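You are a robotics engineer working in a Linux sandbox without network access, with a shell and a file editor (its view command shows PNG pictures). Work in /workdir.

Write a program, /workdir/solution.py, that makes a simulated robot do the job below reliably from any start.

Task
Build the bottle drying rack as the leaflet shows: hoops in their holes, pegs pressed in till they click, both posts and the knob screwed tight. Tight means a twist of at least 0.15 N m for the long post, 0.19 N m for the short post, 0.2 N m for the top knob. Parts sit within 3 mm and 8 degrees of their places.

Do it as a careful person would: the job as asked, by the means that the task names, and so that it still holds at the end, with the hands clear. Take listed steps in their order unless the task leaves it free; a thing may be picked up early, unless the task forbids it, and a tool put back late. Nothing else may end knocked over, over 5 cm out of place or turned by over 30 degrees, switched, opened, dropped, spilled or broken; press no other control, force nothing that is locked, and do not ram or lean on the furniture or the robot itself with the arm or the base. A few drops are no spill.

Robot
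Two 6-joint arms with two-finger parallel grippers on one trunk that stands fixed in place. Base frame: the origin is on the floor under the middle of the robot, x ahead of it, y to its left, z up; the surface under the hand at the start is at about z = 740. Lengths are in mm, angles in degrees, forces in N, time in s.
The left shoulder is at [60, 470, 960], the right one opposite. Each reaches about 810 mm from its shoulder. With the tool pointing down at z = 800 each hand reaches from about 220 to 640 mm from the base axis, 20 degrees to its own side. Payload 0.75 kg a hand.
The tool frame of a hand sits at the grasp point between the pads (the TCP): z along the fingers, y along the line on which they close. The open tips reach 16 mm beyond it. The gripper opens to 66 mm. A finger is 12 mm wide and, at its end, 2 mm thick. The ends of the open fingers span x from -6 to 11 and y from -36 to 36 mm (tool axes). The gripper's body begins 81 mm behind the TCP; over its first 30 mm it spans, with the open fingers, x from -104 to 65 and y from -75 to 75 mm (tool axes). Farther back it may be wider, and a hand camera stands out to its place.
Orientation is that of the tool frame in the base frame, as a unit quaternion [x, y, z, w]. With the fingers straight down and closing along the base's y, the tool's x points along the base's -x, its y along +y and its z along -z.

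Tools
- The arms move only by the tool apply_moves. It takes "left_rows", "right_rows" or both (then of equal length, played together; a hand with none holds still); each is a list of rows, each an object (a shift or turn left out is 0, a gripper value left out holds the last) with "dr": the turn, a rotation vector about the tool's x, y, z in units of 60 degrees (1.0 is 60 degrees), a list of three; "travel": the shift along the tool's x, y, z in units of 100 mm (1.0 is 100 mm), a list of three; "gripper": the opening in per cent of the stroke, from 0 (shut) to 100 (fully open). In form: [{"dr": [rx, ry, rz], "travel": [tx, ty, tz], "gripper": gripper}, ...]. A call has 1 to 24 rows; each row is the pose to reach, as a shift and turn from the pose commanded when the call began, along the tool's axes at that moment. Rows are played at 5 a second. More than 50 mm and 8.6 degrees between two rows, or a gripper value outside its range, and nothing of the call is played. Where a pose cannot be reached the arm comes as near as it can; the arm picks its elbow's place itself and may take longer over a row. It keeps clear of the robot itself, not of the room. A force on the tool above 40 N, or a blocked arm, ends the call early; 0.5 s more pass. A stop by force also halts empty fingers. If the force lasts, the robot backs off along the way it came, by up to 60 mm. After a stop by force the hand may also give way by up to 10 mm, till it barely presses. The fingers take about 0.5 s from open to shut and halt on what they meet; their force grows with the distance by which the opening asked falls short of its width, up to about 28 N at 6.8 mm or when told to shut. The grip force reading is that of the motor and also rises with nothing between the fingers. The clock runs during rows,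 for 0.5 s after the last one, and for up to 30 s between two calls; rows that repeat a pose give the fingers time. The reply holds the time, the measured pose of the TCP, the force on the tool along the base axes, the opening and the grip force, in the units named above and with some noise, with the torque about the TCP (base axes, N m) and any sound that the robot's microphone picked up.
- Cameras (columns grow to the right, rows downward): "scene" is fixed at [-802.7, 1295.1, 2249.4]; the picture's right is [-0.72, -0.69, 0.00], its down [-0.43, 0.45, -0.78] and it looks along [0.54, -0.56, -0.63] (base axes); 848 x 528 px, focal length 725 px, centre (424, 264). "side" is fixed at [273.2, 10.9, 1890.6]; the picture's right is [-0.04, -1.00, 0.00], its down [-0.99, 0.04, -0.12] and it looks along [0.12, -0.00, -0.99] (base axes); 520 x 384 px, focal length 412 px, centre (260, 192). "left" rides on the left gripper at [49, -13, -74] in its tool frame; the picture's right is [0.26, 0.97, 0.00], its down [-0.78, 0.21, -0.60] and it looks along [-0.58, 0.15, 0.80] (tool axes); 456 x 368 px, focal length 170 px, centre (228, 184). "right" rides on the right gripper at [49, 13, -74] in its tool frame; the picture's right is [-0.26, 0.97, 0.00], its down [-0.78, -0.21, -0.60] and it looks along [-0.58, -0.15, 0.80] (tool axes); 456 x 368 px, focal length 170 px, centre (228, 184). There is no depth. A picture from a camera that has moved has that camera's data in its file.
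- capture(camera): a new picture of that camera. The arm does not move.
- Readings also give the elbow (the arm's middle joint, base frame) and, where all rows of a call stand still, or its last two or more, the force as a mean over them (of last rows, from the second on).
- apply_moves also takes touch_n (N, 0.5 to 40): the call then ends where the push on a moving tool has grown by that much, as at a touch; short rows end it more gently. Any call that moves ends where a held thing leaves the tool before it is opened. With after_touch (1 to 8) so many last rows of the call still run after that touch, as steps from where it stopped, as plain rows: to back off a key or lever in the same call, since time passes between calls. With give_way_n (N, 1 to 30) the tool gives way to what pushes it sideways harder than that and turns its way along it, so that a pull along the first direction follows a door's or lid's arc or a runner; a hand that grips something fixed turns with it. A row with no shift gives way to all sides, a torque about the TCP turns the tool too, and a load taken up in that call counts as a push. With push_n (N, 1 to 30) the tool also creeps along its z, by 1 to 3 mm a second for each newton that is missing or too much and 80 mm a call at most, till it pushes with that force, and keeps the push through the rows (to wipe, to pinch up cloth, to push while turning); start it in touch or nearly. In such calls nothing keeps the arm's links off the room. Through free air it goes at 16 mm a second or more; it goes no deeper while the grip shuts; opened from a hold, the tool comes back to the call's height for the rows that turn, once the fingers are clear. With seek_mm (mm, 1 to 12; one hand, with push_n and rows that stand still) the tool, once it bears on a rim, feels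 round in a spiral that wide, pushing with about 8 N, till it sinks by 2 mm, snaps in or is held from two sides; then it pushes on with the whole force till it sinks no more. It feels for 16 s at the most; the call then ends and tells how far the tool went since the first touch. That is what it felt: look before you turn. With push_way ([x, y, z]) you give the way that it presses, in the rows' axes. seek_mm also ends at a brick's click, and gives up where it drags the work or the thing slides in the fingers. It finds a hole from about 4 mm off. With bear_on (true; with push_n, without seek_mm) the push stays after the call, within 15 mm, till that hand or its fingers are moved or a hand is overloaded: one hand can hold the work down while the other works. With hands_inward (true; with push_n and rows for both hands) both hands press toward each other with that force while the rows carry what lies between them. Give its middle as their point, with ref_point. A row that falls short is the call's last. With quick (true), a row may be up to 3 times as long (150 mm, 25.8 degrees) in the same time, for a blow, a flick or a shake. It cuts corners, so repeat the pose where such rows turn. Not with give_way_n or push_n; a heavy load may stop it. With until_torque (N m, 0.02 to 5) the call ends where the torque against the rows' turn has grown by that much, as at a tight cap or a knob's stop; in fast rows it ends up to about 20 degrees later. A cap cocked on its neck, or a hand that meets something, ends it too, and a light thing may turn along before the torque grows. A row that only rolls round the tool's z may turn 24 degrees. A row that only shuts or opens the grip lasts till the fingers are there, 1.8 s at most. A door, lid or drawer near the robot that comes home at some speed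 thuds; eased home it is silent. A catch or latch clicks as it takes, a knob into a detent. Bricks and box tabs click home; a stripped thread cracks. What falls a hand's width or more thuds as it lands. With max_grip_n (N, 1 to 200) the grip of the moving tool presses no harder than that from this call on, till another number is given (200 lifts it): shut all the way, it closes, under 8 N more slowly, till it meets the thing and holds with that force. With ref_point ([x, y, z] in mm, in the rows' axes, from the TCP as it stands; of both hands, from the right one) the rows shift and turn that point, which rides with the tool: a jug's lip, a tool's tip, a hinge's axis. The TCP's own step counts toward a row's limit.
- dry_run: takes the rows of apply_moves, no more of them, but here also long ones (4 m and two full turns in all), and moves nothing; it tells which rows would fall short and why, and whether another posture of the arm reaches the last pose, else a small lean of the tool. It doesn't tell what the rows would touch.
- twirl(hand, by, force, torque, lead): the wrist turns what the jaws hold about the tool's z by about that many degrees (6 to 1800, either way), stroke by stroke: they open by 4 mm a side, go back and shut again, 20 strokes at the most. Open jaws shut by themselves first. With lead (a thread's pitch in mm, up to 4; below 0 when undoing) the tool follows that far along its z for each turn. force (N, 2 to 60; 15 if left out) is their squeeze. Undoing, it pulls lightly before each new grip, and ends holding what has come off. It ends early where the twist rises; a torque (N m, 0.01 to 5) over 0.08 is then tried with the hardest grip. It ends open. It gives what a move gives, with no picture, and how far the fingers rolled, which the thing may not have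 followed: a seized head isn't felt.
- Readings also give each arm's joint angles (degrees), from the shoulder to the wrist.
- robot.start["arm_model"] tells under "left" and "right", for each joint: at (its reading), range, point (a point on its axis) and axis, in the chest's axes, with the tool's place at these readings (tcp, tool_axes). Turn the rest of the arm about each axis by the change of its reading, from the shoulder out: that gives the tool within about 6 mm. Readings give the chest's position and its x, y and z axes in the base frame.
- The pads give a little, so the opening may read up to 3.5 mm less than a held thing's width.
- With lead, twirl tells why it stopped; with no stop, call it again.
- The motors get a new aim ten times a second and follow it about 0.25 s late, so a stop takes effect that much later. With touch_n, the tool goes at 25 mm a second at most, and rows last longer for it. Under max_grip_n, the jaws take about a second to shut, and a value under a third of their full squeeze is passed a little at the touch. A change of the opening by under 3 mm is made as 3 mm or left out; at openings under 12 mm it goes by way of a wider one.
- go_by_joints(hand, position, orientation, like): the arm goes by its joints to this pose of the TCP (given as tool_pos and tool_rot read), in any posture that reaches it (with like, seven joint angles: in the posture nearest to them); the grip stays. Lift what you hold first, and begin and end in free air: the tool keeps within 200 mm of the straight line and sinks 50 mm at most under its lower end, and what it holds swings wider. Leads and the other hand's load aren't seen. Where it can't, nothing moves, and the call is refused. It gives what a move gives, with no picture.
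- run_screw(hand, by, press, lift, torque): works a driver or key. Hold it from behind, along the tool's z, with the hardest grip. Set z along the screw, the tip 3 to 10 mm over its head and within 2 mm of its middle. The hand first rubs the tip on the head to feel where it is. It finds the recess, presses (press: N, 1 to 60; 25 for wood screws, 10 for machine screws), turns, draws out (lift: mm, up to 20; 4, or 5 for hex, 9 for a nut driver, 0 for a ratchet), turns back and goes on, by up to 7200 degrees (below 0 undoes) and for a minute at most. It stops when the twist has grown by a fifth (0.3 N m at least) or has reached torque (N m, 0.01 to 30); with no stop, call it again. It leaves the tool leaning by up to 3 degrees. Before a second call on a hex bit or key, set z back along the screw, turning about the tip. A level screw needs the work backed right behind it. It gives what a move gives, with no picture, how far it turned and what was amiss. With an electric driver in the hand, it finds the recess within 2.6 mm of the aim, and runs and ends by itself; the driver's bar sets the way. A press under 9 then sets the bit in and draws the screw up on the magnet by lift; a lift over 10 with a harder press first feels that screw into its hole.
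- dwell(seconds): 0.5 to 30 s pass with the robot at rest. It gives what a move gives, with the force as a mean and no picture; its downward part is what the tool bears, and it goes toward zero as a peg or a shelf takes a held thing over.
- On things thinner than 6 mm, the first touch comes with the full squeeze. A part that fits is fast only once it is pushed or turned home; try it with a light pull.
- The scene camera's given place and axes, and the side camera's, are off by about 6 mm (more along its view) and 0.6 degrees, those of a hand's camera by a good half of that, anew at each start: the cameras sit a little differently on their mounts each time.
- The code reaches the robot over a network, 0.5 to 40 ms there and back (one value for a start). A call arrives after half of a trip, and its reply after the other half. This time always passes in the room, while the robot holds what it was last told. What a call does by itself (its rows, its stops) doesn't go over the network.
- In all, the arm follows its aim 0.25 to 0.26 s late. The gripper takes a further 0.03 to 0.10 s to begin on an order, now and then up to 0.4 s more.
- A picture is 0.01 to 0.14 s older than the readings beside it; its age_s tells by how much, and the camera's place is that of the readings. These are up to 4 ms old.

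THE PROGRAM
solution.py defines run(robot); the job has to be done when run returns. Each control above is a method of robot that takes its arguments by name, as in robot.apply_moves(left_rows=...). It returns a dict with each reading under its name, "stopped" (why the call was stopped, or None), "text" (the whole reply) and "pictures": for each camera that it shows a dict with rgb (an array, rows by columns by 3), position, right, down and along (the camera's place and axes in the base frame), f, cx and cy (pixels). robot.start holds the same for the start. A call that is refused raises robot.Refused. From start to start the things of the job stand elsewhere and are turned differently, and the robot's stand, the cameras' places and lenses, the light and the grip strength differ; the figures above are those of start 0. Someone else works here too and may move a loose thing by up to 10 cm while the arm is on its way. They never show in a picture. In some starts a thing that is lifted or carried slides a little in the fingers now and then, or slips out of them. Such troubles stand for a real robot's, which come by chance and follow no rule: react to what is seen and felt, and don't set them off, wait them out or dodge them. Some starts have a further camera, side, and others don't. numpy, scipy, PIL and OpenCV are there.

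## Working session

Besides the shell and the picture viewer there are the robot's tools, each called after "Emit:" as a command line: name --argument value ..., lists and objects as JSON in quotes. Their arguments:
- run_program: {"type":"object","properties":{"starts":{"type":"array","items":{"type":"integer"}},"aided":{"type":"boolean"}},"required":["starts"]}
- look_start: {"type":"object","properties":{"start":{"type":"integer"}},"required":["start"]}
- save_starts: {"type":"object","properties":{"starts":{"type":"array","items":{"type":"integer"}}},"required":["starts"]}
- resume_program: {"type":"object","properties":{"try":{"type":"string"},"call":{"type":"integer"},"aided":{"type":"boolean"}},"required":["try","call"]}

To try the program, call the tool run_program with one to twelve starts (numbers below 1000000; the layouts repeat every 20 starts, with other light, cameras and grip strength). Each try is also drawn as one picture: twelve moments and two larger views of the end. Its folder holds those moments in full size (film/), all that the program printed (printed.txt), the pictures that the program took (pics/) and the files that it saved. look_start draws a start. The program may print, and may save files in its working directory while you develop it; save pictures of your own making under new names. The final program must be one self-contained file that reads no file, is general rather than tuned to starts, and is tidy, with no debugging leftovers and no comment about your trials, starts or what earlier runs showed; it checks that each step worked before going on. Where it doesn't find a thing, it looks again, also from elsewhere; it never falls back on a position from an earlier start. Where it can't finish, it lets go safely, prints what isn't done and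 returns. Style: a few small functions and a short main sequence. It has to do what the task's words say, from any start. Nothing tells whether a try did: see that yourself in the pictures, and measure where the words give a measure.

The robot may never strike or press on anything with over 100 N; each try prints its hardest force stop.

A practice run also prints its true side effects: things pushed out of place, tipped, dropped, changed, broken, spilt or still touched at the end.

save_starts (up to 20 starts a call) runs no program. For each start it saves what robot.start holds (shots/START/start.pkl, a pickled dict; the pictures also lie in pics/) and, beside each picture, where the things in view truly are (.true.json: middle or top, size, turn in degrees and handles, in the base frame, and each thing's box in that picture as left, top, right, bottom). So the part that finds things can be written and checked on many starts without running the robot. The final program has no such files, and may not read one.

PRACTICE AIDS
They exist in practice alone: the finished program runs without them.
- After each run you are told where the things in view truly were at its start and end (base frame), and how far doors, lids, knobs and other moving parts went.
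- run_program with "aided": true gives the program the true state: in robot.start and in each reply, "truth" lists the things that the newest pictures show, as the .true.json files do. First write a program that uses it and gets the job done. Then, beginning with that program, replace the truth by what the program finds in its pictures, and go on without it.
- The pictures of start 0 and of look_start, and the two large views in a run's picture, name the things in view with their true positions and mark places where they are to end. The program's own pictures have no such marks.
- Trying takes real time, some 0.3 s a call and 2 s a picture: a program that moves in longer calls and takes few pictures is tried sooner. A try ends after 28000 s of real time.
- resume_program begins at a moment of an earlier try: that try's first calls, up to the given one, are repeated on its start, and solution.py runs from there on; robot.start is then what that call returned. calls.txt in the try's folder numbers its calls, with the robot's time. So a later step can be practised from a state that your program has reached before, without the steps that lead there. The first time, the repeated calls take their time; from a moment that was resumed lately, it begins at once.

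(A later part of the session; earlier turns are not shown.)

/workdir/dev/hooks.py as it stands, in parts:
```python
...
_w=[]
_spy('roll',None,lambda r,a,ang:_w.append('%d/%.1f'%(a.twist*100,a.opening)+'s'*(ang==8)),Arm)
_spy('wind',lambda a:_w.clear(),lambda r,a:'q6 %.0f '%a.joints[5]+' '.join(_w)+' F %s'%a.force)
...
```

Emit:
run_program --starts '[350,351,352,353,354,355,356,357,358,359]' --aided true

```text
start 350: the program ran to its end; ended at 1006 s after 596 calls; force stops 0; side effects: none; picture: runs/037_start350/film.png
truly, at the start (base frame, mm): rack base middle [434.0, -30.0, 755.0], turned -93.0 degrees; lid hoop middle [344.0, 426.0, 783.0], turned -106.0 degrees; lid hoop middle [324.0, 359.0, 783.0], turned -106.0 degrees; lid hoop middle [304.0, 292.0, 783.0], turned -106.0 degrees; yellow crown middle [342.0, -305.0, 761.0], turned -177.0 degrees; blue crown middle [384.0, -432.0, 761.0], turned 4.0 degrees; long green peg middle [502.0, 380.0, 817.0], turned -106.0 degrees; long green peg middle [482.0, 313.0, 817.0], turned -106.0 degrees; long green peg middle [462.0, 245.0, 817.0], turned -106.0 degrees; short orange peg middle [435.0, 400.0, 789.0], turned -106.0 degrees; short orange peg middle [415.0, 332.0, 789.0], turned -106.0 degrees; short orange peg middle [395.0, 265.0, 789.0], turned -106.0 degrees; long post middle [475.0, -295.0, 804.0], turned -90.0 degrees; short post middle [639.0, -252.0, 753.0], turned -125.0 degrees; top knob middle [425.0, -561.0, 756.0], turned 138.0 degrees; peg insert middle [391.0, 339.0, 749.0], turned -106.0 degrees
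truly, at the end (base frame, mm): rack base middle [354.0, 28.0, 755.0], turned -112.0 degrees; lid hoop middle [273.0, -47.0, 795.0], turned -112.0 degrees; lid hoop middle [288.0, -10.0, 795.0], turned -112.0 degrees; lid hoop middle [258.0, -84.0, 795.0], turned 68.0 degrees; yellow crown middle [342.0, -305.0, 761.0], turned -177.0 degrees; blue crown middle [384.0, -432.0, 761.0], turned 4.0 degrees; long green peg middle [430.0, 84.0, 829.0], turned -128.0 degrees; long green peg middle [455.0, 144.0, 829.0], turned -117.0 degrees; long green peg middle [406.0, 23.0, 829.0], turned -141.0 degrees; short orange peg middle [342.0, 119.0, 802.0], turned -152.0 degrees; short orange peg middle [367.0, 180.0, 801.0], turned -129.0 degrees; short orange peg middle [318.0, 59.0, 802.0], turned -144.0 degrees; long post middle [352.0, -84.0, 817.0], turned 12.0 degrees; short post middle [565.0, -469.0, 779.0], turned -89.0 degrees; top knob middle [425.0, -561.0, 756.0], turned 138.0 degrees; tree insert middle [390.0, -370.0, 744.0], turned -90.0 degrees
screw_on: can't multiply sequence by non-int of type 'numpy.bool'
screw_on: can't multiply sequence by non-int of type 'numpy.bool'
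screw_on: can't multiply sequence by non-int of type 'numpy.bool'
screw_on: can't multiply sequence by non-int of type 'numpy.bool'
screw_on: can't multiply sequence by non-int of type 'numpy.bool'
screw_on: can't multiply sequence by non-int of type 'numpy.bool'
Not done: screw_on failed 6 times. Not in place: [yellow crown, blue crown, top knob, short post]

start 351: the program ran to its end; ended at 992 s after 589 calls; force stops 0; side effects: none; picture: runs/037_start351/film.png
truly, at the start (base frame, mm): rack base middle [407.0, 88.0, 755.0], turned -88.0 degrees; lid hoop middle [295.0, 482.0, 783.0], turned -91.0 degrees; lid hoop middle [294.0, 412.0, 783.0], turned -91.0 degrees; lid hoop middle [293.0, 342.0, 783.0], turned -91.0 degrees; yellow crown middle [344.0, -204.0, 761.0], turned 69.0 degrees; blue crown middle [382.0, -326.0, 761.0], turned 161.0 degrees; long green peg middle [460.0, 480.0, 817.0], turned -91.0 degrees; long green peg middle [459.0, 410.0, 817.0], turned -91.0 degrees; long green peg middle [458.0, 340.0, 817.0], turned -91.0 degrees; short orange peg middle [390.0, 481.0, 789.0], turned -91.0 degrees; short orange peg middle [389.0, 411.0, 789.0], turned -91.0 degrees; short orange peg middle [388.0, 341.0, 789.0], turned -91.0 degrees; long post middle [475.0, -195.0, 804.0], turned -90.0 degrees; short post middle [563.0, -27.0, 753.0], turned -108.0 degrees; top knob middle [393.0, -461.0, 756.0], turned 123.0 degrees; peg insert middle [364.0, 411.0, 749.0], turned -91.0 degrees
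truly, at the end (base frame, mm): rack base middle [318.0, 48.0, 755.0], turned -100.0 degrees; lid hoop middle [262.0, -3.0, 795.0], turned -100.0 degrees; lid hoop middle [255.0, -43.0, 795.0], turned -100.0 degrees; lid hoop middle [248.0, -82.0, 795.0], turned -100.0 degrees; yellow crown middle [344.0, -204.0, 761.0], turned 69.0 degrees; blue crown middle [382.0, -326.0, 761.0], turned 161.0 degrees; long green peg middle [391.0, 182.0, 829.0], turned -165.0 degrees; long green peg middle [380.0, 118.0, 829.0], turned -149.0 degrees; long green peg middle [369.0, 54.0, 829.0], turned -130.0 degrees; short orange peg middle [297.0, 198.0, 801.0], turned -153.0 degrees; short orange peg middle [287.0, 134.0, 801.0], turned -154.0 degrees; short orange peg middle [276.0, 70.0, 801.0], turned -130.0 degrees; long post middle [340.0, -62.0, 817.0], turned 12.0 degrees; short post middle [568.0, -409.0, 779.0], turned -72.0 degrees; top knob middle [393.0, -461.0, 756.0], turned 123.0 degrees; peg insert middle [363.0, 412.0, 749.0], turned -90.0 degrees
screw_on: can't multiply sequence by non-int of type 'numpy.bool'
screw_on: can't multiply sequence by non-int of type 'numpy.bool'
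screw_on: can't multiply sequence by non-int of type 'numpy.bool'
screw_on: can't multiply sequence by non-int of type 'numpy.bool'
screw_on: can't multiply sequence by non-int of type 'numpy.bool'
screw_on: can't multiply sequence by non-int of type 'numpy.bool'
Not done: screw_on failed 6 times. Not in place: [yellow crown, blue crown, top knob, short post]

start 352: the program ran to its end; ended at 1069 s after 619 calls; force stops 0; side effects: none; picture: runs/037_start352/film.png
truly, at the start (base frame, mm): rack base middle [450.0, -40.0, 755.0], turned -86.0 degrees; lid hoop middle [315.0, 402.0, 783.0], turned -95.0 degrees; lid hoop middle [309.0, 332.0, 783.0], turned -95.0 degrees; lid hoop middle [302.0, 262.0, 783.0], turned -95.0 degrees; yellow crown middle [335.0, -325.0, 761.0], turned -90.0 degrees; blue crown middle [355.0, -435.0, 761.0], turned -90.0 degrees; long green peg middle [479.0, 386.0, 817.0], turned -95.0 degrees; long green peg middle [473.0, 317.0, 817.0], turned -95.0 degrees; long green peg middle [467.0, 247.0, 817.0], turned -95.0 degrees; short orange peg middle [410.0, 393.0, 789.0], turned -95.0 degrees; short orange peg middle [403.0, 323.0, 789.0], turned -95.0 degrees; short orange peg middle [397.0, 253.0, 789.0], turned -95.0 degrees; long post middle [475.0, -295.0, 804.0], turned -90.0 degrees; short post middle [292.0, -27.0, 753.0], turned -145.0 degrees; top knob middle [351.0, -525.0, 756.0], turned 52.0 degrees; peg insert middle [378.0, 325.0, 749.0], turned -95.0 degrees
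truly, at the end (base frame, mm): rack base middle [328.0, 12.0, 755.0], turned -110.0 degrees; lid hoop middle [263.0, -28.0, 795.0], turned -110.0 degrees; lid hoop middle [250.0, -66.0, 795.0], turned -110.0 degrees; lid hoop middle [236.0, -103.0, 795.0], turned 70.0 degrees; yellow crown middle [335.0, -325.0, 761.0], turned -90.0 degrees; blue crown middle [355.0, -435.0, 761.0], turned -90.0 degrees; long green peg middle [425.0, 131.0, 829.0], turned -122.0 degrees; long green peg middle [402.0, 70.0, 829.0], turned -121.0 degrees; long green peg middle [380.0, 9.0, 829.0], turned -137.0 degrees; short orange peg middle [336.0, 163.0, 802.0], turned -121.0 degrees; short orange peg middle [313.0, 102.0, 801.0], turned -136.0 degrees; short orange peg middle [291.0, 41.0, 801.0], turned -126.0 degrees; long post middle [330.0, -101.0, 817.0], turned 145.0 degrees; short post middle [555.0, -461.0, 753.0], turned -161.0 degrees; top knob middle [351.0, -525.0, 756.0], turned 52.0 degrees; tree insert middle [390.0, -370.0, 744.0], turned -90.0 degrees
screw_on: the right arm stopped in row 9 (right hand): the held thing left the tool; the commanded pose is now the measured one
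screw_on: can't multiply sequence by non-int of type 'numpy.bool'
screw_on: can't multiply sequence by non-int of type 'numpy.bool'
screw_on: can't multiply sequence by non-int of type 'numpy.bool'
screw_on: can't multiply sequence by non-int of type 'numpy.bool'
screw_on: can't multiply sequence by non-int of type 'numpy.bool'
Not done: screw_on failed 6 times. Not in place: [yellow crown, blue crown, top knob, short post]

start 353: the program ran to its end; ended at 1040 s after 615 calls; force stops 0; side effects: none; picture: runs/037_start353/film.png
truly, at the start (base frame, mm): rack base middle [390.0, -33.0, 755.0], turned -78.0 degrees; lid hoop middle [323.0, 378.0, 783.0], turned -89.0 degrees; lid hoop middle [324.0, 308.0, 783.0], turned -89.0 degrees; lid hoop middle [326.0, 238.0, 783.0], turned -89.0 degrees; yellow crown middle [390.0, -313.0, 761.0], turned 28.0 degrees; blue crown middle [355.0, -435.0, 761.0], turned -90.0 degrees; long green peg middle [488.0, 382.0, 817.0], turned -89.0 degrees; long green peg middle [489.0, 312.0, 817.0], turned -89.0 degrees; long green peg middle [491.0, 242.0, 817.0], turned -89.0 degrees; short orange peg middle [418.0, 380.0, 789.0], turned -89.0 degrees; short orange peg middle [419.0, 310.0, 789.0], turned -89.0 degrees; short orange peg middle [421.0, 240.0, 789.0], turned -89.0 degrees; long post middle [475.0, -295.0, 804.0], turned -90.0 degrees; short post middle [353.0, -567.0, 753.0], turned -6.0 degrees; top knob middle [475.0, -445.0, 761.0], turned -90.0 degrees; peg insert middle [394.0, 310.0, 749.0], turned -89.0 degrees
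truly, at the end (base frame, mm): rack base middle [373.0, -20.0, 755.0], turned -127.0 degrees; lid hoop middle [299.0, -41.0, 795.0], turned -127.0 degrees; lid hoop middle [275.0, -72.0, 795.0], turned -126.0 degrees; lid hoop middle [251.0, -105.0, 795.0], turned -126.0 degrees; yellow crown middle [390.0, -313.0, 761.0], turned 28.0 degrees; blue crown middle [355.0, -435.0, 761.0], turned -90.0 degrees; long green peg middle [500.0, 66.0, 829.0], turned -125.0 degrees; long green peg middle [461.0, 14.0, 829.0], turned -129.0 degrees; long green peg middle [422.0, -39.0, 829.0], turned -125.0 degrees; short orange peg middle [423.0, 123.0, 802.0], turned -129.0 degrees; short orange peg middle [385.0, 71.0, 801.0], turned -113.0 degrees; short orange peg middle [346.0, 19.0, 802.0], turned -114.0 degrees; long post middle [342.0, -128.0, 817.0], turned 15.0 degrees; short post middle [353.0, -567.0, 753.0], turned -6.0 degrees; top knob middle [475.0, -445.0, 761.0], turned -90.0 degrees; tree insert middle [390.0, -370.0, 744.0], turned -90.0 degrees
screw_on: can't multiply sequence by non-int of type 'numpy.bool'
screw_on: can't multiply sequence by non-int of type 'numpy.bool'
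screw_on: can't multiply sequence by non-int of type 'numpy.bool'
screw_on: can't multiply sequence by non-int of type 'numpy.bool'
screw_on: can't multiply sequence by non-int of type 'numpy.bool'
screw_on: can't multiply sequence by non-int of type 'numpy.bool'
Not done: screw_on failed 6 times. Not in place: [yellow crown, blue crown, top knob, short post]

start 354: the program ran to its end; ended at 1067 s after 632 calls; force stops 0; side effects: none; picture: runs/037_start354/film.png
truly, at the start (base frame, mm): rack base middle [506.0, 23.0, 755.0], turned -94.0 degrees; lid hoop middle [404.0, 458.0, 783.0], turned -92.0 degrees; lid hoop middle [402.0, 388.0, 783.0], turned -92.0 degrees; lid hoop middle [401.0, 318.0, 783.0], turned -92.0 degrees; yellow crown middle [464.0, -257.0, 761.0], turned 176.0 degrees; blue crown middle [491.0, -377.0, 761.0], turned -164.0 degrees; long green peg middle [569.0, 454.0, 817.0], turned -92.0 degrees; long green peg middle [567.0, 384.0, 817.0], turned -92.0 degrees; long green peg middle [566.0, 314.0, 817.0], turned -92.0 degrees; short orange peg middle [499.0, 456.0, 789.0], turned -92.0 degrees; short orange peg middle [497.0, 386.0, 789.0], turned -92.0 degrees; short orange peg middle [496.0, 316.0, 789.0], turned -92.0 degrees; long post middle [575.0, -245.0, 804.0], turned -90.0 degrees; short post middle [708.0, -183.0, 753.0], turned 27.0 degrees; top knob middle [533.0, -495.0, 756.0], turned -102.0 degrees; peg insert middle [472.0, 386.0, 749.0], turned -92.0 degrees
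truly, at the end (base frame, mm): rack base middle [398.0, 6.0, 755.0], turned -99.0 degrees; lid hoop middle [343.0, -47.0, 795.0], turned -99.0 degrees; lid hoop middle [337.0, -86.0, 795.0], turned -99.0 degrees; lid hoop middle [331.0, -126.0, 795.0], turned -99.0 degrees; yellow crown middle [464.0, -257.0, 761.0], turned 176.0 degrees; blue crown middle [491.0, -377.0, 761.0], turned -164.0 degrees; long green peg middle [469.0, 142.0, 829.0], turned -111.0 degrees; long green peg middle [459.0, 77.0, 829.0], turned -130.0 degrees; long green peg middle [449.0, 13.0, 829.0], turned -131.0 degrees; short orange peg middle [375.0, 156.0, 801.0], turned -127.0 degrees; short orange peg middle [365.0, 91.0, 802.0], turned -126.0 degrees; short orange peg middle [355.0, 27.0, 801.0], turned -125.0 degrees; long post middle [422.0, -104.0, 817.0], turned 1.0 degrees; short post middle [708.0, -183.0, 753.0], turned 27.0 degrees; top knob middle [533.0, -495.0, 756.0], turned -102.0 degrees; peg insert middle [468.0, 386.0, 749.0], turned -91.0 degrees
screw_on: can't multiply sequence by non-int of type 'numpy.bool'
screw_on: can't multiply sequence by non-int of type 'numpy.bool'
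screw_on: can't multiply sequence by non-int of type 'numpy.bool'
screw_on: can't multiply sequence by non-int of type 'numpy.bool'
screw_on: can't multiply sequence by non-int of type 'numpy.bool'
screw_on: can't multiply sequence by non-int of type 'numpy.bool'
Not done: screw_on failed 6 times. Not in place: [yellow crown, blue crown, top knob, short post]

start 355: the program ran to its end; ended at 997 s after 585 calls; force stops 0; side effects: none; picture: runs/037_start355/film.png
truly, at the start (base frame, mm): rack base middle [419.0, 21.0, 755.0], turned -71.0 degrees; lid hoop middle [351.0, 426.0, 783.0], turned -88.0 degrees; lid hoop middle [353.0, 356.0, 783.0], turned -88.0 degrees; lid hoop middle [355.0, 286.0, 783.0], turned -88.0 degrees; yellow crown middle [385.0, -275.0, 761.0], turned -90.0 degrees; blue crown middle [452.0, -375.0, 761.0], turned -153.0 degrees; long green peg middle [516.0, 431.0, 817.0], turned -88.0 degrees; long green peg middle [518.0, 361.0, 817.0], turned -88.0 degrees; long green peg middle [520.0, 291.0, 817.0], turned -88.0 degrees; short orange peg middle [446.0, 429.0, 789.0], turned -88.0 degrees; short orange peg middle [448.0, 359.0, 789.0], turned -88.0 degrees; short orange peg middle [450.0, 289.0, 789.0], turned -88.0 degrees; long post middle [525.0, -245.0, 804.0], turned -90.0 degrees; short post middle [480.0, -250.0, 758.0], turned -138.0 degrees; top knob middle [361.0, -407.0, 761.0], turned -102.0 degrees; peg insert middle [423.0, 358.0, 749.0], turned -88.0 degrees
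truly, at the end (base frame, mm): rack base middle [382.0, 37.0, 755.0], turned -119.0 degrees; lid hoop middle [312.0, 8.0, 795.0], turned -119.0 degrees; lid hoop middle [293.0, -27.0, 795.0], turned -119.0 degrees; lid hoop middle [273.0, -62.0, 795.0], turned -119.0 degrees; yellow crown middle [385.0, -275.0, 761.0], turned -90.0 degrees; blue crown middle [452.0, -375.0, 761.0], turned -153.0 degrees; long green peg middle [497.0, 139.0, 829.0], turned -121.0 degrees; long green peg middle [465.0, 83.0, 829.0], turned -118.0 degrees; long green peg middle [433.0, 26.0, 829.0], turned -132.0 degrees; short orange peg middle [414.0, 186.0, 801.0], turned -119.0 degrees; short orange peg middle [382.0, 129.0, 802.0], turned -135.0 degrees; short orange peg middle [350.0, 72.0, 801.0], turned -126.0 degrees; long post middle [366.0, -74.0, 817.0], turned 1.0 degrees; short post middle [480.0, -250.0, 758.0], turned -141.0 degrees; top knob middle [361.0, -407.0, 761.0], turned -102.0 degrees; peg insert middle [418.0, 359.0, 749.0], turned -89.0 degrees
screw_on: can't multiply sequence by non-int of type 'numpy.bool'
screw_on: can't multiply sequence by non-int of type 'numpy.bool'
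screw_on: can't multiply sequence by non-int of type 'numpy.bool'
screw_on: can't multiply sequence by non-int of type 'numpy.bool'
screw_on: can't multiply sequence by non-int of type 'numpy.bool'
screw_on: can't multiply sequence by non-int of type 'numpy.bool'
Not done: screw_on failed 6 times. Not in place: [yellow crown, blue crown, top knob, short post]

start 356: the program ran to its end; ended at 1185 s after 705 calls; force stops 0; side effects: none; picture: runs/037_start356/film.png
truly, at the start (base frame, mm): rack base middle [506.0, -48.0, 755.0], turned -94.0 degrees; lid hoop middle [421.0, 401.0, 783.0], turned -104.0 degrees; lid hoop middle [404.0, 333.0, 783.0], turned -104.0 degrees; lid hoop middle [387.0, 265.0, 783.0], turned -104.0 degrees; yellow crown middle [483.0, -331.0, 761.0], turned 171.0 degrees; blue crown middle [455.0, -435.0, 761.0], turned -90.0 degrees; long green peg middle [581.0, 361.0, 817.0], turned -104.0 degrees; long green peg middle [564.0, 293.0, 817.0], turned -104.0 degrees; long green peg middle [548.0, 225.0, 817.0], turned -104.0 degrees; short orange peg middle [513.0, 378.0, 789.0], turned -104.0 degrees; short orange peg middle [497.0, 310.0, 789.0], turned -104.0 degrees; short orange peg middle [480.0, 242.0, 789.0], turned -104.0 degrees; long post middle [575.0, -295.0, 804.0], turned -90.0 degrees; short post middle [575.0, -370.0, 784.0], turned -90.0 degrees; top knob middle [659.0, -109.0, 756.0], turned -148.0 degrees; peg insert middle [472.0, 316.0, 749.0], turned -104.0 degrees
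truly, at the end (base frame, mm): rack base middle [428.0, -11.0, 755.0], turned -100.0 degrees; lid hoop middle [372.0, -62.0, 795.0], turned -99.0 degrees; lid hoop middle [365.0, -102.0, 795.0], turned -99.0 degrees; lid hoop middle [358.0, -141.0, 795.0], turned -99.0 degrees; yellow crown middle [483.0, -331.0, 761.0], turned 171.0 degrees; blue crown middle [455.0, -435.0, 761.0], turned -90.0 degrees; long green peg middle [501.0, 124.0, 829.0], turned -116.0 degrees; long green peg middle [491.0, 60.0, 829.0], turned -117.0 degrees; long green peg middle [480.0, -5.0, 829.0], turned -128.0 degrees; short orange peg middle [407.0, 140.0, 802.0], turned -131.0 degrees; short orange peg middle [397.0, 75.0, 802.0], turned -145.0 degrees; short orange peg middle [386.0, 11.0, 801.0], turned -129.0 degrees; long post middle [450.0, -121.0, 817.0], turned 17.0 degrees; short post middle [575.0, -370.0, 784.0], turned -90.0 degrees; top knob middle [583.0, -527.0, 756.0], turned -89.0 degrees; tree insert middle [490.0, -370.0, 744.0], turned -90.0 degrees
screw_on: can't multiply sequence by non-int of type 'numpy.bool'
screw_on: can't multiply sequence by non-int of type 'numpy.bool'
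screw_on: can't multiply sequence by non-int of type 'numpy.bool'
screw_on: can't multiply sequence by non-int of type 'numpy.bool'
screw_on: can't multiply sequence by non-int of type 'numpy.bool'
screw_on: can't multiply sequence by non-int of type 'numpy.bool'
Not done: screw_on failed 6 times. Not in place: [yellow crown, blue crown, top knob, short post]

start 357: the program ran to its end; ended at 1047 s after 638 calls; force stops 0; side effects: none; picture: runs/037_start357/film.png
truly, at the start (base frame, mm): rack base middle [450.0, -71.0, 755.0], turned -81.0 degrees; lid hoop middle [302.0, 338.0, 783.0], turned -89.0 degrees; lid hoop middle [303.0, 268.0, 783.0], turned -89.0 degrees; lid hoop middle [304.0, 198.0, 783.0], turned -89.0 degrees; yellow crown middle [385.0, -381.0, 761.0], turned -13.0 degrees; blue crown middle [347.0, -484.0, 761.0], turned -91.0 degrees; long green peg middle [467.0, 341.0, 817.0], turned -89.0 degrees; long green peg middle [468.0, 271.0, 817.0], turned -89.0 degrees; long green peg middle [469.0, 201.0, 817.0], turned -89.0 degrees; short orange peg middle [397.0, 340.0, 789.0], turned -89.0 degrees; short orange peg middle [398.0, 270.0, 789.0], turned -89.0 degrees; short orange peg middle [399.0, 200.0, 789.0], turned -89.0 degrees; long post middle [470.0, -347.0, 804.0], turned -91.0 degrees; short post middle [346.0, -342.0, 758.0], turned -176.0 degrees; top knob middle [466.0, -497.0, 761.0], turned -91.0 degrees; peg insert middle [373.0, 269.0, 749.0], turned -89.0 degrees
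truly, at the end (base frame, mm): rack base middle [343.0, -59.0, 755.0], turned -109.0 degrees; lid hoop middle [279.0, -101.0, 795.0], turned -109.0 degrees; lid hoop middle [266.0, -138.0, 795.0], turned -109.0 degrees; lid hoop middle [253.0, -176.0, 795.0], turned -109.0 degrees; yellow crown middle [385.0, -381.0, 761.0], turned -13.0 degrees; blue crown middle [347.0, -484.0, 761.0], turned -91.0 degrees; long green peg middle [438.0, 61.0, 829.0], turned -118.0 degrees; long green peg middle [417.0, 0.0, 829.0], turned -138.0 degrees; long green peg middle [396.0, -62.0, 829.0], turned -138.0 degrees; short orange peg middle [348.0, 93.0, 801.0], turned -126.0 degrees; short orange peg middle [327.0, 31.0, 801.0], turned -135.0 degrees; short orange peg middle [306.0, -30.0, 802.0], turned -109.0 degrees; long post middle [347.0, -171.0, 817.0], turned 15.0 degrees; short post middle [346.0, -342.0, 758.0], turned -176.0 degrees; top knob middle [466.0, -497.0, 761.0], turned -91.0 degrees; tree insert middle [383.0, -420.0, 744.0], turned -91.0 degrees
screw_on: can't multiply sequence by non-int of type 'numpy.bool'
screw_on: can't multiply sequence by non-int of type 'numpy.bool'
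screw_on: can't multiply sequence by non-int of type 'numpy.bool'
screw_on: can't multiply sequence by non-int of type 'numpy.bool'
screw_on: can't multiply sequence by non-int of type 'numpy.bool'
screw_on: can't multiply sequence by non-int of type 'numpy.bool'
Not done: screw_on failed 6 times. Not in place: [yellow crown, blue crown, top knob, short post]

start 358: the program ran to its end; ended at 965 s after 573 calls; force stops 0; side effects: none; picture: runs/037_start358/film.png
truly, at the start (base frame, mm): rack base middle [436.0, 30.0, 755.0], turned -87.0 degrees; lid hoop middle [323.0, 428.0, 783.0], turned -88.0 degrees; lid hoop middle [326.0, 358.0, 783.0], turned -88.0 degrees; lid hoop middle [329.0, 288.0, 783.0], turned -88.0 degrees; yellow crown middle [392.0, -279.0, 761.0], turned -90.0 degrees; blue crown middle [351.0, -369.0, 761.0], turned -91.0 degrees; long green peg middle [488.0, 434.0, 817.0], turned -88.0 degrees; long green peg middle [491.0, 364.0, 817.0], turned -88.0 degrees; long green peg middle [493.0, 294.0, 817.0], turned -88.0 degrees; short orange peg middle [418.0, 431.0, 789.0], turned -88.0 degrees; short orange peg middle [421.0, 361.0, 789.0], turned -88.0 degrees; short orange peg middle [423.0, 291.0, 789.0], turned -88.0 degrees; long post middle [473.0, -230.0, 804.0], turned -91.0 degrees; short post middle [406.0, -465.0, 753.0], turned -163.0 degrees; top knob middle [340.0, -486.0, 756.0], turned -23.0 degrees; peg insert middle [396.0, 360.0, 749.0], turned -88.0 degrees
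truly, at the end (base frame, mm): rack base middle [351.0, 45.0, 755.0], turned -112.0 degrees; lid hoop middle [284.0, 7.0, 795.0], turned -112.0 degrees; lid hoop middle [269.0, -30.0, 795.0], turned -112.0 degrees; lid hoop middle [254.0, -67.0, 795.0], turned -112.0 degrees; yellow crown middle [392.0, -279.0, 761.0], turned -90.0 degrees; blue crown middle [351.0, -369.0, 761.0], turned -91.0 degrees; long green peg middle [452.0, 160.0, 829.0], turned -130.0 degrees; long green peg middle [427.0, 100.0, 829.0], turned -114.0 degrees; long green peg middle [403.0, 40.0, 829.0], turned -142.0 degrees; short orange peg middle [364.0, 196.0, 802.0], turned -134.0 degrees; short orange peg middle [339.0, 136.0, 802.0], turned -128.0 degrees; short orange peg middle [315.0, 76.0, 802.0], turned -114.0 degrees; long post middle [348.0, -67.0, 817.0], turned 5.0 degrees; short post middle [406.0, -465.0, 753.0], turned -163.0 degrees; top knob middle [340.0, -486.0, 756.0], turned -23.0 degrees; peg insert middle [395.0, 360.0, 749.0], turned -88.0 degrees
screw_on: can't multiply sequence by non-int of type 'numpy.bool'
screw_on: can't multiply sequence by non-int of type 'numpy.bool'
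screw_on: can't multiply sequence by non-int of type 'numpy.bool'
screw_on: can't multiply sequence by non-int of type 'numpy.bool'
screw_on: can't multiply sequence by non-int of type 'numpy.bool'
screw_on: can't multiply sequence by non-int of type 'numpy.bool'
Not done: screw_on failed 6 times. Not in place: [yellow crown, blue crown, top knob, short post]

start 359: the program ran to its end; ended at 1025 s after 600 calls; force stops 0; side effects: none; picture: runs/037_start359/film.png
truly, at the start (base frame, mm): rack base middle [467.0, -32.0, 755.0], turned -71.0 degrees; lid hoop middle [344.0, 385.0, 783.0], turned -86.0 degrees; lid hoop middle [349.0, 315.0, 783.0], turned -86.0 degrees; lid hoop middle [355.0, 246.0, 783.0], turned -86.0 degrees; yellow crown middle [410.0, -304.0, 761.0], turned -120.0 degrees; blue crown middle [434.0, -426.0, 761.0], turned 77.0 degrees; long green peg middle [509.0, 397.0, 817.0], turned -86.0 degrees; long green peg middle [514.0, 327.0, 817.0], turned -86.0 degrees; long green peg middle [519.0, 258.0, 817.0], turned -86.0 degrees; short orange peg middle [439.0, 392.0, 789.0], turned -86.0 degrees; short orange peg middle [444.0, 322.0, 789.0], turned -86.0 degrees; short orange peg middle [449.0, 252.0, 789.0], turned -86.0 degrees; long post middle [525.0, -295.0, 804.0], turned -90.0 degrees; short post middle [525.0, -370.0, 784.0], turned -90.0 degrees; top knob middle [459.0, -548.0, 756.0], turned 124.0 degrees; peg insert middle [419.0, 320.0, 749.0], turned -86.0 degrees
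truly, at the end (base frame, mm): rack base middle [396.0, -16.0, 755.0], turned -111.0 degrees; lid hoop middle [331.0, -56.0, 795.0], turned -111.0 degrees; lid hoop middle [316.0, -93.0, 795.0], turned -111.0 degrees; lid hoop middle [301.0, -130.0, 795.0], turned -111.0 degrees; yellow crown middle [410.0, -304.0, 761.0], turned -121.0 degrees; blue crown middle [434.0, -426.0, 761.0], turned 77.0 degrees; long green peg middle [495.0, 101.0, 829.0], turned -128.0 degrees; long green peg middle [471.0, 40.0, 829.0], turned -124.0 degrees; long green peg middle [448.0, -20.0, 829.0], turned -135.0 degrees; short orange peg middle [406.0, 135.0, 801.0], turned -130.0 degrees; short orange peg middle [383.0, 75.0, 802.0], turned -119.0 degrees; short orange peg middle [359.0, 14.0, 801.0], turned -131.0 degrees; long post middle [395.0, -129.0, 817.0], turned 10.0 degrees; short post middle [525.0, -370.0, 784.0], turned -90.0 degrees; top knob middle [459.0, -548.0, 756.0], turned 124.0 degrees; tree insert middle [440.0, -370.0, 744.0], turned -90.0 degrees
screw_on: can't multiply sequence by non-int of type 'numpy.bool'
screw_on: can't multiply sequence by non-int of type 'numpy.bool'
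screw_on: can't multiply sequence by non-int of type 'numpy.bool'
screw_on: can't multiply sequence by non-int of type 'numpy.bool'
screw_on: can't multiply sequence by non-int of type 'numpy.bool'
screw_on: can't multiply sequence by non-int of type 'numpy.bool'
Not done: screw_on failed 6 times. Not in place: [yellow crown, blue crown, top knob, short post]
```

```bash
cd /workdir; sed -i "s/'s'\*(ang==8)/'s'*int(ang==8)/" dev/hooks.py; for s in 350 351 353 355 357; do echo $s; grep "wind ->" runs/037_start$s/log.txt | cut -c1-170; done
```

```text
350
 351   590    wind -> q6 146 5/24.6 6/25.0 5/25.0 3/25.0 6/25.0 3/25.0 5/25.0 F [1.7 1.1 2.4] 
 399   671      wind -> q6 145 6/24.6 9/24.6 2/24.6 9/24.6 6/24.6 8/24.6 5/24.6 F [1.9 2.8 1.7] 
 452   757        wind -> q6 144 3/24.6 9/24.6 3/24.6 4/24.6 5/24.6 18/24.6 26/24.6s 33/24.6s 42/24.6s 33/24.6s 46/24.6s F [-1.6 -2.   0.5] 
 495   833          wind -> q6 -99 39/24.6 45/24.6s F [0.1 1.1 3.4] 
 544   915            wind -> q6 -66 35/24.6 45/24.6s 33/24.2s 38/24.2s 22/23.0s 45/22.2s F [-0.1 -0.2  0.2] 
 588   991              wind -> q6 -91 23/24.6 48/24.6s 36/24.6s F [0.5 1.6 3.2] 
351
 332   559    wind -> q6 140 2/24.8 5/24.8 7/24.8 5/24.8 6/24.8 3/24.8 6/24.8 F [-1.6 -2.4  4.6] 
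 383   645      wind -> q6 141 3/24.6 5/24.6 7/24.6 8/24.6 8/24.6 6/24.6 7/24.6 F [-0.7 -0.6  0.8] 
 436   732        wind -> q6 138 8/24.6 5/24.6 3/24.6 2/24.6 6/24.6 18/24.6 24/24.6s 28/24.6s 39/24.6s 32/24.6s 26/24.6s F [-1.1 -2.   0.2] 
 484   813          wind -> q6 -72 22/24.6 37/24.6s 37/24.6s 27/24.6s 37/24.6s 34/24.6s F [2.  3.  1.8] 
 533   896            wind -> q6 -71 26/24.6 35/24.6s 36/24.6s 28/24.6s 39/24.6s 34/24.6s F [1.1 2.2 2.2] 
 581   977              wind -> q6 -71 26/24.6 37/24.6s 36/24.6s 28/24.6s 39/24.6s 26/23.8s F [ 0.  -2.9 -0.4] 
353
 350   586    wind -> q6 141 5/25.0 6/25.0 6/25.0 3/25.0 5/25.0 5/25.0 4/25.0 F [2.2 0.1 0.5] 
 402   676      wind -> q6 141 4/24.8 1/24.8 8/24.8 9/24.8 9/24.8 5/24.8 5/24.8 F [-1.1 -2.1 -0.3] 
 459   769        wind -> q6 138 11/24.6 12/24.4 10/24.4 6/24.1 5/24.4 16/24.4 28/24.4s 35/24.4s 40/24.8s 25/24.6s 48/24.6s F [-2.6 -1.1 -0.1] 
 509   856          wind -> q6 -73 34/24.6 39/24.8s 31/24.6s 41/24.6s 37/24.8s 26/24.6s F [3.1 2.5 1.7] 
 558   941            wind -> q6 -81 33/24.8 41/24.8s 28/24.6s 44/24.6s 41/24.8s F [-0.7  1.4  2. ] 
 607  1026              wind -> q6 -81 38/24.8 38/24.6s 30/24.6s 41/24.6s 41/24.8s F [0.5 1.4 4.3] 
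355
 328   548    wind -> q6 141 5/24.7 4/24.7 6/24.7 10/24.7 -1/24.7 7/24.7 4/24.7 F [0.9 1.3 1. ] 
 379   637      wind -> q6 140 2/24.5 5/24.5 4/24.5 10/24.3 7/24.3 7/24.3 8/24.3 F [0.4 0.2 2.2] 
 435   729        wind -> q6 130 8/24.3 6/24.3 6/24.3 8/24.3 4/24.3 19/24.3 27/24.3s 34/24.3s 46/24.5s 38/24.7s F [-0.4  0.5  0.2] 
 482   812          wind -> q6 -103 39/22.6 24/21.7s F [ 1.  -1.2  0.8] 
 530   897            wind -> q6 -96 36/24.7 35/24.5s 46/24.5s F [0.4 1.7 0.2] 
 577   982              wind -> q6 -112 38/21.9 F [-0.1 -0.6 -0.3] 
357
 373   614    wind -> q6 146 4/24.8 8/24.8 6/24.8 8/24.8 5/24.8 4/24.8 5/24.8 F [-0.5  0.8  1.4] 
 423   697      wind -> q6 144 6/24.8 6/24.8 8/24.6 9/24.6 1/24.6 6/24.6 2/24.6 F [-0.8  1.8  0.8] 
 481   788        wind -> q6 141 6/24.6 10/24.6 3/24.6 4/24.6 7/24.6 16/24.6 24/24.6s 26/24.6s 33/24.4s 28/24.4s 40/24.6s F [-0.4  0.3  0.3] 
 531   870          wind -> q6 -68 38/24.8 18/24.6s 37/24.4s 32/24.0s 12/23.4s 27/22.5s F [-3.8 -6.6  8.1] 
 580   951            wind -> q6 -68 39/24.8 28/24.6s 32/24.4s 37/24.6s 27/24.6s 32/24.4s F [-1.  -1.2  3.5] 
 630  1032              wind -> q6 -67 40/24.8 22/24.6s 37/24.4s 38/24.6s 27/24.6s 34/24.4s F [2.  2.2 0. ] 
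```

```bash
cd /workdir && python3 dev/build.py dev/t0.py && wc -l solution.py && cat src/70_steps.py | sed -n 1,400p
```

```text
2067 solution.py
# ------------------------------------------------------------------ putting parts in place

# Aims round a seat, along and across the pads. The camera judges depth, which lies along them, least well.
NUDGES = [(0, 0), (.6, 0), (2, 0), (-1.6, 0), (3.4, 0), (0, 1.5), (0, -1.5), (-3, 0)]


def over(bench, arm, seat, height):
    """The hand's pose in which the held part is that high over its seat."""
    return shift(z=height) @ bench.base.pose @ seat @ arm.grasp


def clearance(bench, arm, seat):
    """How high the held part's foot is over its seat."""
    return (arm.pose @ inv(arm.grasp) - bench.base.pose @ seat)[2, 3]


def next_seats(bench, parts, slots):
    """For each of these like parts that is still loose, the free slot farthest from the left arm."""
    taken = [part.seat[:2, 3] for part in bench.seated()]
    seats = [shift(*slot, FLOOR) for slot in slots if all(norm(place - slot) > 10 for place in taken)]
    seats.sort(key=lambda seat: norm((bench.base.pose @ seat)[:3, 3] - bench.left.shoulder))
    return {part: seats[-1] for part in parts if part.seat is None}


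def seat_as_held(bench, arm, seats, tilts):
    """The seat of the part that is already in a hand, turned to suit the grip. If none does, it is laid down."""
    part = arm.held
    if part in seats and 180 - lean(arm.grasp) < max(tilts) + 25:
        goal = bench.base.pose @ seats[part]
        _, goal = best_turn(arm, part, goal, arm.grasp, surroundings(bench, part, goal))
        if goal is not None:
            return inv(bench.base.pose) @ goal
    lay_down(bench, arm)
    raise Trouble(f"the {part} cannot be set as it is held")


def take(bench, part, seat, tilts):
    """Picks a part up so that it can be set, after bringing it near if need be. Returns (arm, seat) or None."""
    for _ in range(3):
        for arm in bench.arms_for(part):
            way = plan(bench, arm, part, part.pose, [bench.base.pose @ seat], tilts)
            if way:
                part.pose, grasp, goal = way
                seat = inv(bench.base.pose) @ goal
                pick(bench, arm, part, grasp)
                return arm, seat
        if not bring_near(bench, part, [bench.base.pose @ seat]):
            break
    return None


def fetch(bench, seats, tilts):
    """Gets one of the parts in hand. Returns the arm, and the part's seat turned to suit the grip."""
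    def order(part):
        return lean(part.pose) < 45, part.middle[2], -norm(part.place - bench.left.shoulder)

    for arm in bench.arms:
        if arm.held:
            return arm, seat_as_held(bench, arm, seats, tilts)
    seen = sorted((part for part in seats if part.pose is not None), key=order)
    for _ in range(6):
        for part in seen:
            taken = take(bench, part, seats[part], tilts)
            if taken:
                return taken
        if not any(make_room(bench, part) for part in seen):
            break
    if seen:
        bench.dead_ends.append(bench.base.pose)
    raise Trouble(f"no {next(iter(seats))} is {'to be had' if seen else 'to be seen'}")


def pecks(bench, arm, seat, mouth, pushes):
    """Tries the held part again and again at the mouth of its seat, which lies that high over it.

    A push is a force and a twist in degrees. Yields after each how high the part stays.
    A hoop is measured beside its sockets, as its feet do not show against them.
    """
    aside = 20 * (arm.held in bench.hoops) * np.sign(carry(inv(bench.base.pose @ seat), arm.shoulder)[0])
    for nudge in NUDGES:
        travel(bench, arm, over(bench, arm, seat @ shift(aside), mouth + 20))
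        check_grip(bench, arm, glance(bench, arm, bench.base))
        arm.glide(over(bench, arm, seat, mouth + 7), pace=6)
        picture = glance(bench, arm, bench.base)
        if not aside:
            check_grip(bench, arm, picture)
        aim = over(bench, arm, seat, mouth)
        nudged = shift(*carry(turn(z=bearing(aim[:, 1]) + 90), (*nudge, 0)))
        arm.settle(shift(z=3) @ nudged @ aim, within=1.2)
        arm.push(shift(z=-3) @ nudged @ aim)
        for force, twist in pushes:
            arm.press(nudged @ over(bench, arm, seat @ turn(z=twist), mouth), force)
            yield clearance(bench, arm, seat)
        arm.glide(shift(z=15) @ arm.pose, pace=6)
    raise Trouble(f"the {arm.held} does not go in")


def lower(bench, arm, seat, mouth, pushes):
    for height in pecks(bench, arm, seat, mouth, pushes):
        if height < mouth - 4:
            return


def misfit(bench, part, seat, pictures):
    """How the pictures show a part shifted and turned from its seat, as a pose, or None if they do not."""
    place = bench.base.pose @ seat
    seen = Thing(part.name, part.shape, place)
    share, length = fit(pictures, bench.scene(part) + [seen], about(seen, (1, 1, 2, 3, 3, 5)), [bench.base],
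                        (8, 6, 4, 3, 2, 2), STEADY)[seen]
    return inv(place) @ seen.pose if share > (0.7 if part in bench.crowns else 0.4) and length > 15 else None


def set_on(bench, seats, mouth, askew):
    """Sets a part loosely in its place, lets go and checks that it sits there, at most that askew."""
    arm, seat = fetch(bench, seats, SLANTS)
    part = arm.held
    lower(bench, arm, seat, mouth, [(4, 0), (6, 0), (5, 3.5), (5, -3.5)])
    arm.push(over(bench, arm, seat, -2))
    let_go(arm)
    error = misfit(bench, part, seat, [glance(bench, arm, bench.base)])
    if error is None or norm(error[:3, 3]) > 5 or lean(error) > 8 or abs(bearing(error[:, 0])) > askew:
        raise Trouble(f"the {part} does not sit in its place")
    part.seat = seat @ turn(z=bearing(error[:, 0]))


def set_hoop(bench):
    arrange(bench, (1, .25, .25))
    set_on(bench, next_seats(bench, bench.hoops, HOOP_SLOTS), PIN, askew=7)


def pinch(bench, hoop, error):
    """Takes a leaning hoop by its top and stands it upright in its sockets."""
    place = bench.base.pose @ hoop.seat
    room, options = surroundings(bench, hoop, place), []
    for arm, (cost, grasp) in itertools.product(bench.arms, grasps(hoop, SLANTS)):
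        effort, variant = best_turn(arm, hoop, place, grasp, room)
        if variant is not None and hoop.width(grasp) == hoop.grips[0].width:
            options.append((cost + effort, arm, inv(bench.base.pose) @ variant @ grasp))
    if not options:
        raise Trouble("a hoop leans and no hand gets to it")
    _, arm, grasp = min(options, key=lambda option: option[0])
    aside = (hoop.seat @ error - hoop.seat)[:3] @ (inv(hoop.seat) @ grasp)[:, 3]
    approach(bench, arm, bench.base, shift(*aside) @ grasp, hoop.width(inv(hoop.seat) @ grasp) + JAW_ROOM)
    arm.grip(0)
    arm.settle(bench.base.pose @ grasp)
    let_go(arm)


def straighten_hoops(bench):
    """Looks at the hoops, which have play in their sockets, and pinches those that lean."""
    while any(hoop.seat is None for hoop in bench.hoops):
        set_hoop(bench)
    for _ in range(4):
        middle = carry(bench.base.pose, (*HOOP_SLOTS[1], 0))
        arm, pictures = min(bench.arms, key=lambda arm: norm(middle - arm.shoulder)), []
        for roll in (-40, 40):
            travel(bench, arm, view_pose(arm, middle, 270, roll), STROKE)
            pictures.append(glance(bench, arm, bench.base))
        errors = {hoop: misfit(bench, hoop, hoop.seat, pictures) for hoop in bench.hoops}
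        for hoop, error in errors.items():
            if error is None:
                hoop.seat = None
                raise Trouble("a hoop has left its sockets")
        leaning = [hoop for hoop, error in errors.items() if abs(carry(error, hoop.middle)[0]) > 2.4]
        if not leaning:
            return
        pinch(bench, leaning[0], errors[leaning[0]])
    raise Trouble("a hoop does not stand upright")


def press_peg(bench):
    """Presses a peg into its socket till it clicks."""
    arrange(bench, (0, 1, .7))
    orange, green = (next_seats(bench, bench.pegs[colour], slots) for colour, slots in PEG_SLOTS.items())
    arm, seat = fetch(bench, orange | green, SLANTS)
    peg, snaps = arm.held, arm.snaps
    lower(bench, arm, seat, PIN, [(4, 0), (7, 0), (10, 0)])
    for force in range(10, 30, 3):
        arm.press(over(bench, arm, seat, 0), force)
        if arm.snaps > snaps:
            peg.seat, peg.carrier = seat, bench.base
            return let_go(arm)
        if clearance(bench, arm, seat) < -7:
            break
    raise Trouble(f"the {peg} does not click")


# ------------------------------------------------------------------ the tower

WRIST = 150.0  # how far the wrist rolls each way
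TIGHT = {"long post": 0.15, "short post": 0.19, "top knob": 0.2}  # N m
WRIST_FRICTION = 0.07
CROWN_LEAD = 2.0  # a crown is set this far back, as the part tightened on it drags it along


def set_crown(bench, crown):
    arrange(bench, (0, 0, 1))
    set_on(bench, {crown: bench.tower_seat() @ turn(z=CROWN_LEAD)}, STUD_LENGTH, askew=4)
    crown.carrier = bench.base


def seen_height(bench, arm):
    """The height of the held part's foot as the camera sees it against the base, lifted or not."""
    picture = arm.look()
    fit([picture], bench.scene(), {}, [bench.base], (12, 9, 6, 4, 3, 2, 2), (6, 6, 6, 2, 2, 2))
    return (picture.pose @ inv(arm.mount) @ inv(arm.grasp))[2, 3]


def is_fast(bench, arm):
    """Pulls lightly at the held part. If it is fast, it stays or the base comes along."""
    start, height = arm.pose, seen_height(bench, arm)
    arm.play([shift(z=7) @ start] * 3)
    if seen_height(bench, arm) > height + 3:
        return False
    arm.play([start] * 2)
    return True


def start_thread(bench, part):
    """Sets a post or the knob on its stud and turns it, till it has taken the thread."""
    arrange(bench, (0, 0, 1))
    arm, seat = fetch(bench, {part: bench.tower_seat()}, (0,))
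    seat = seat @ turn(z=WRIST / 2 + arm.posture(over(bench, arm, seat, 0))[5])
    for _ in pecks(bench, arm, seat, 13 if part is bench.posts[0] else STUD_LENGTH - HUB, [(4, 0)]):
        part.seat, foot = seat, shift(*(arm.pose @ inv(arm.grasp))[:3, 3])
        arm.play([shift(z=angle / 180) @ foot @ turn(z=angle) @ inv(foot) @ arm.pose
                  for angle in np.linspace(0, -1.5 * WRIST, 30)], force=2)
        arm.relax()
        if is_fast(bench, arm):
            return let_go(arm)
        part.seat = None


def wind(arm):
    """Rolls the wrist on, by small steps once the part in the fingers resists. Returns the twist that it bears.

    It goes by whole calls, since a stop on torque rolls the wrist back and would undo the tower.
    """
    twists, width = [], arm.opening
    while arm.joints[5] < (155 if twists else 120) and arm.opening > width - 2:
        arm.roll(8 if twists else 42)
        if twists or arm.twist > 2 * WRIST_FRICTION:
            twists.append(arm.twist - WRIST_FRICTION)
        if len(twists) == 6 or sum(twists[-2:]) > 0.66:
            break
    return np.mean(sorted(twists)[-3:] or 0.0)


def stroke(bench, part):
    """Takes hold of a part on its thread and turns it on. Returns the twist that it bears."""
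    arm, hold, width = bench.right, part.grips[0].height, part.grips[0].width
    place = carry(bench.base.pose @ part.seat, (0, 0, hold + 1))
    grasp = inv(bench.base.pose) @ shift(*place) @ downward(arm.heading(place))
    travel(bench, arm, bench.base.pose @ grasp @ shift(z=-30), width + JAW_ROOM)
    glance(bench, arm, bench.base)
    arm.roll(-WRIST)
    arm.settle(bench.base.pose @ grasp @ turn(z=-WRIST))
    arm.grip(0)
    if not arm.holds(width):
        part.seat = None
        raise Moved(part)
    twist = wind(arm)
    let_go(arm)
    arm.roll(-arm.joints[5])
    return twist


def screw_on(bench, part):
    """Screws a post or the knob down, stroke by stroke, till it is tight."""
    if part.seat is None:
        start_thread(bench, part)
    twists, tight = [0.0], TIGHT[part.name]
    for _ in range(14):
        twists.append(stroke(bench, part))
        firm = sum(twist > tight / 2 for twist in twists)
        if max(twists) > tight + (0.02 if firm > 1 else 0.07) or firm == 4:
            break
    if max(twists) < tight / 2:
        part.seat = None
        raise Trouble(f"the {part} has not taken its thread")
    if max(twists) < tight:
        print(f"Not sure: the fingers slip on the {part} at {max(twists):.2f} N m")
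    part.carrier = bench.base
```

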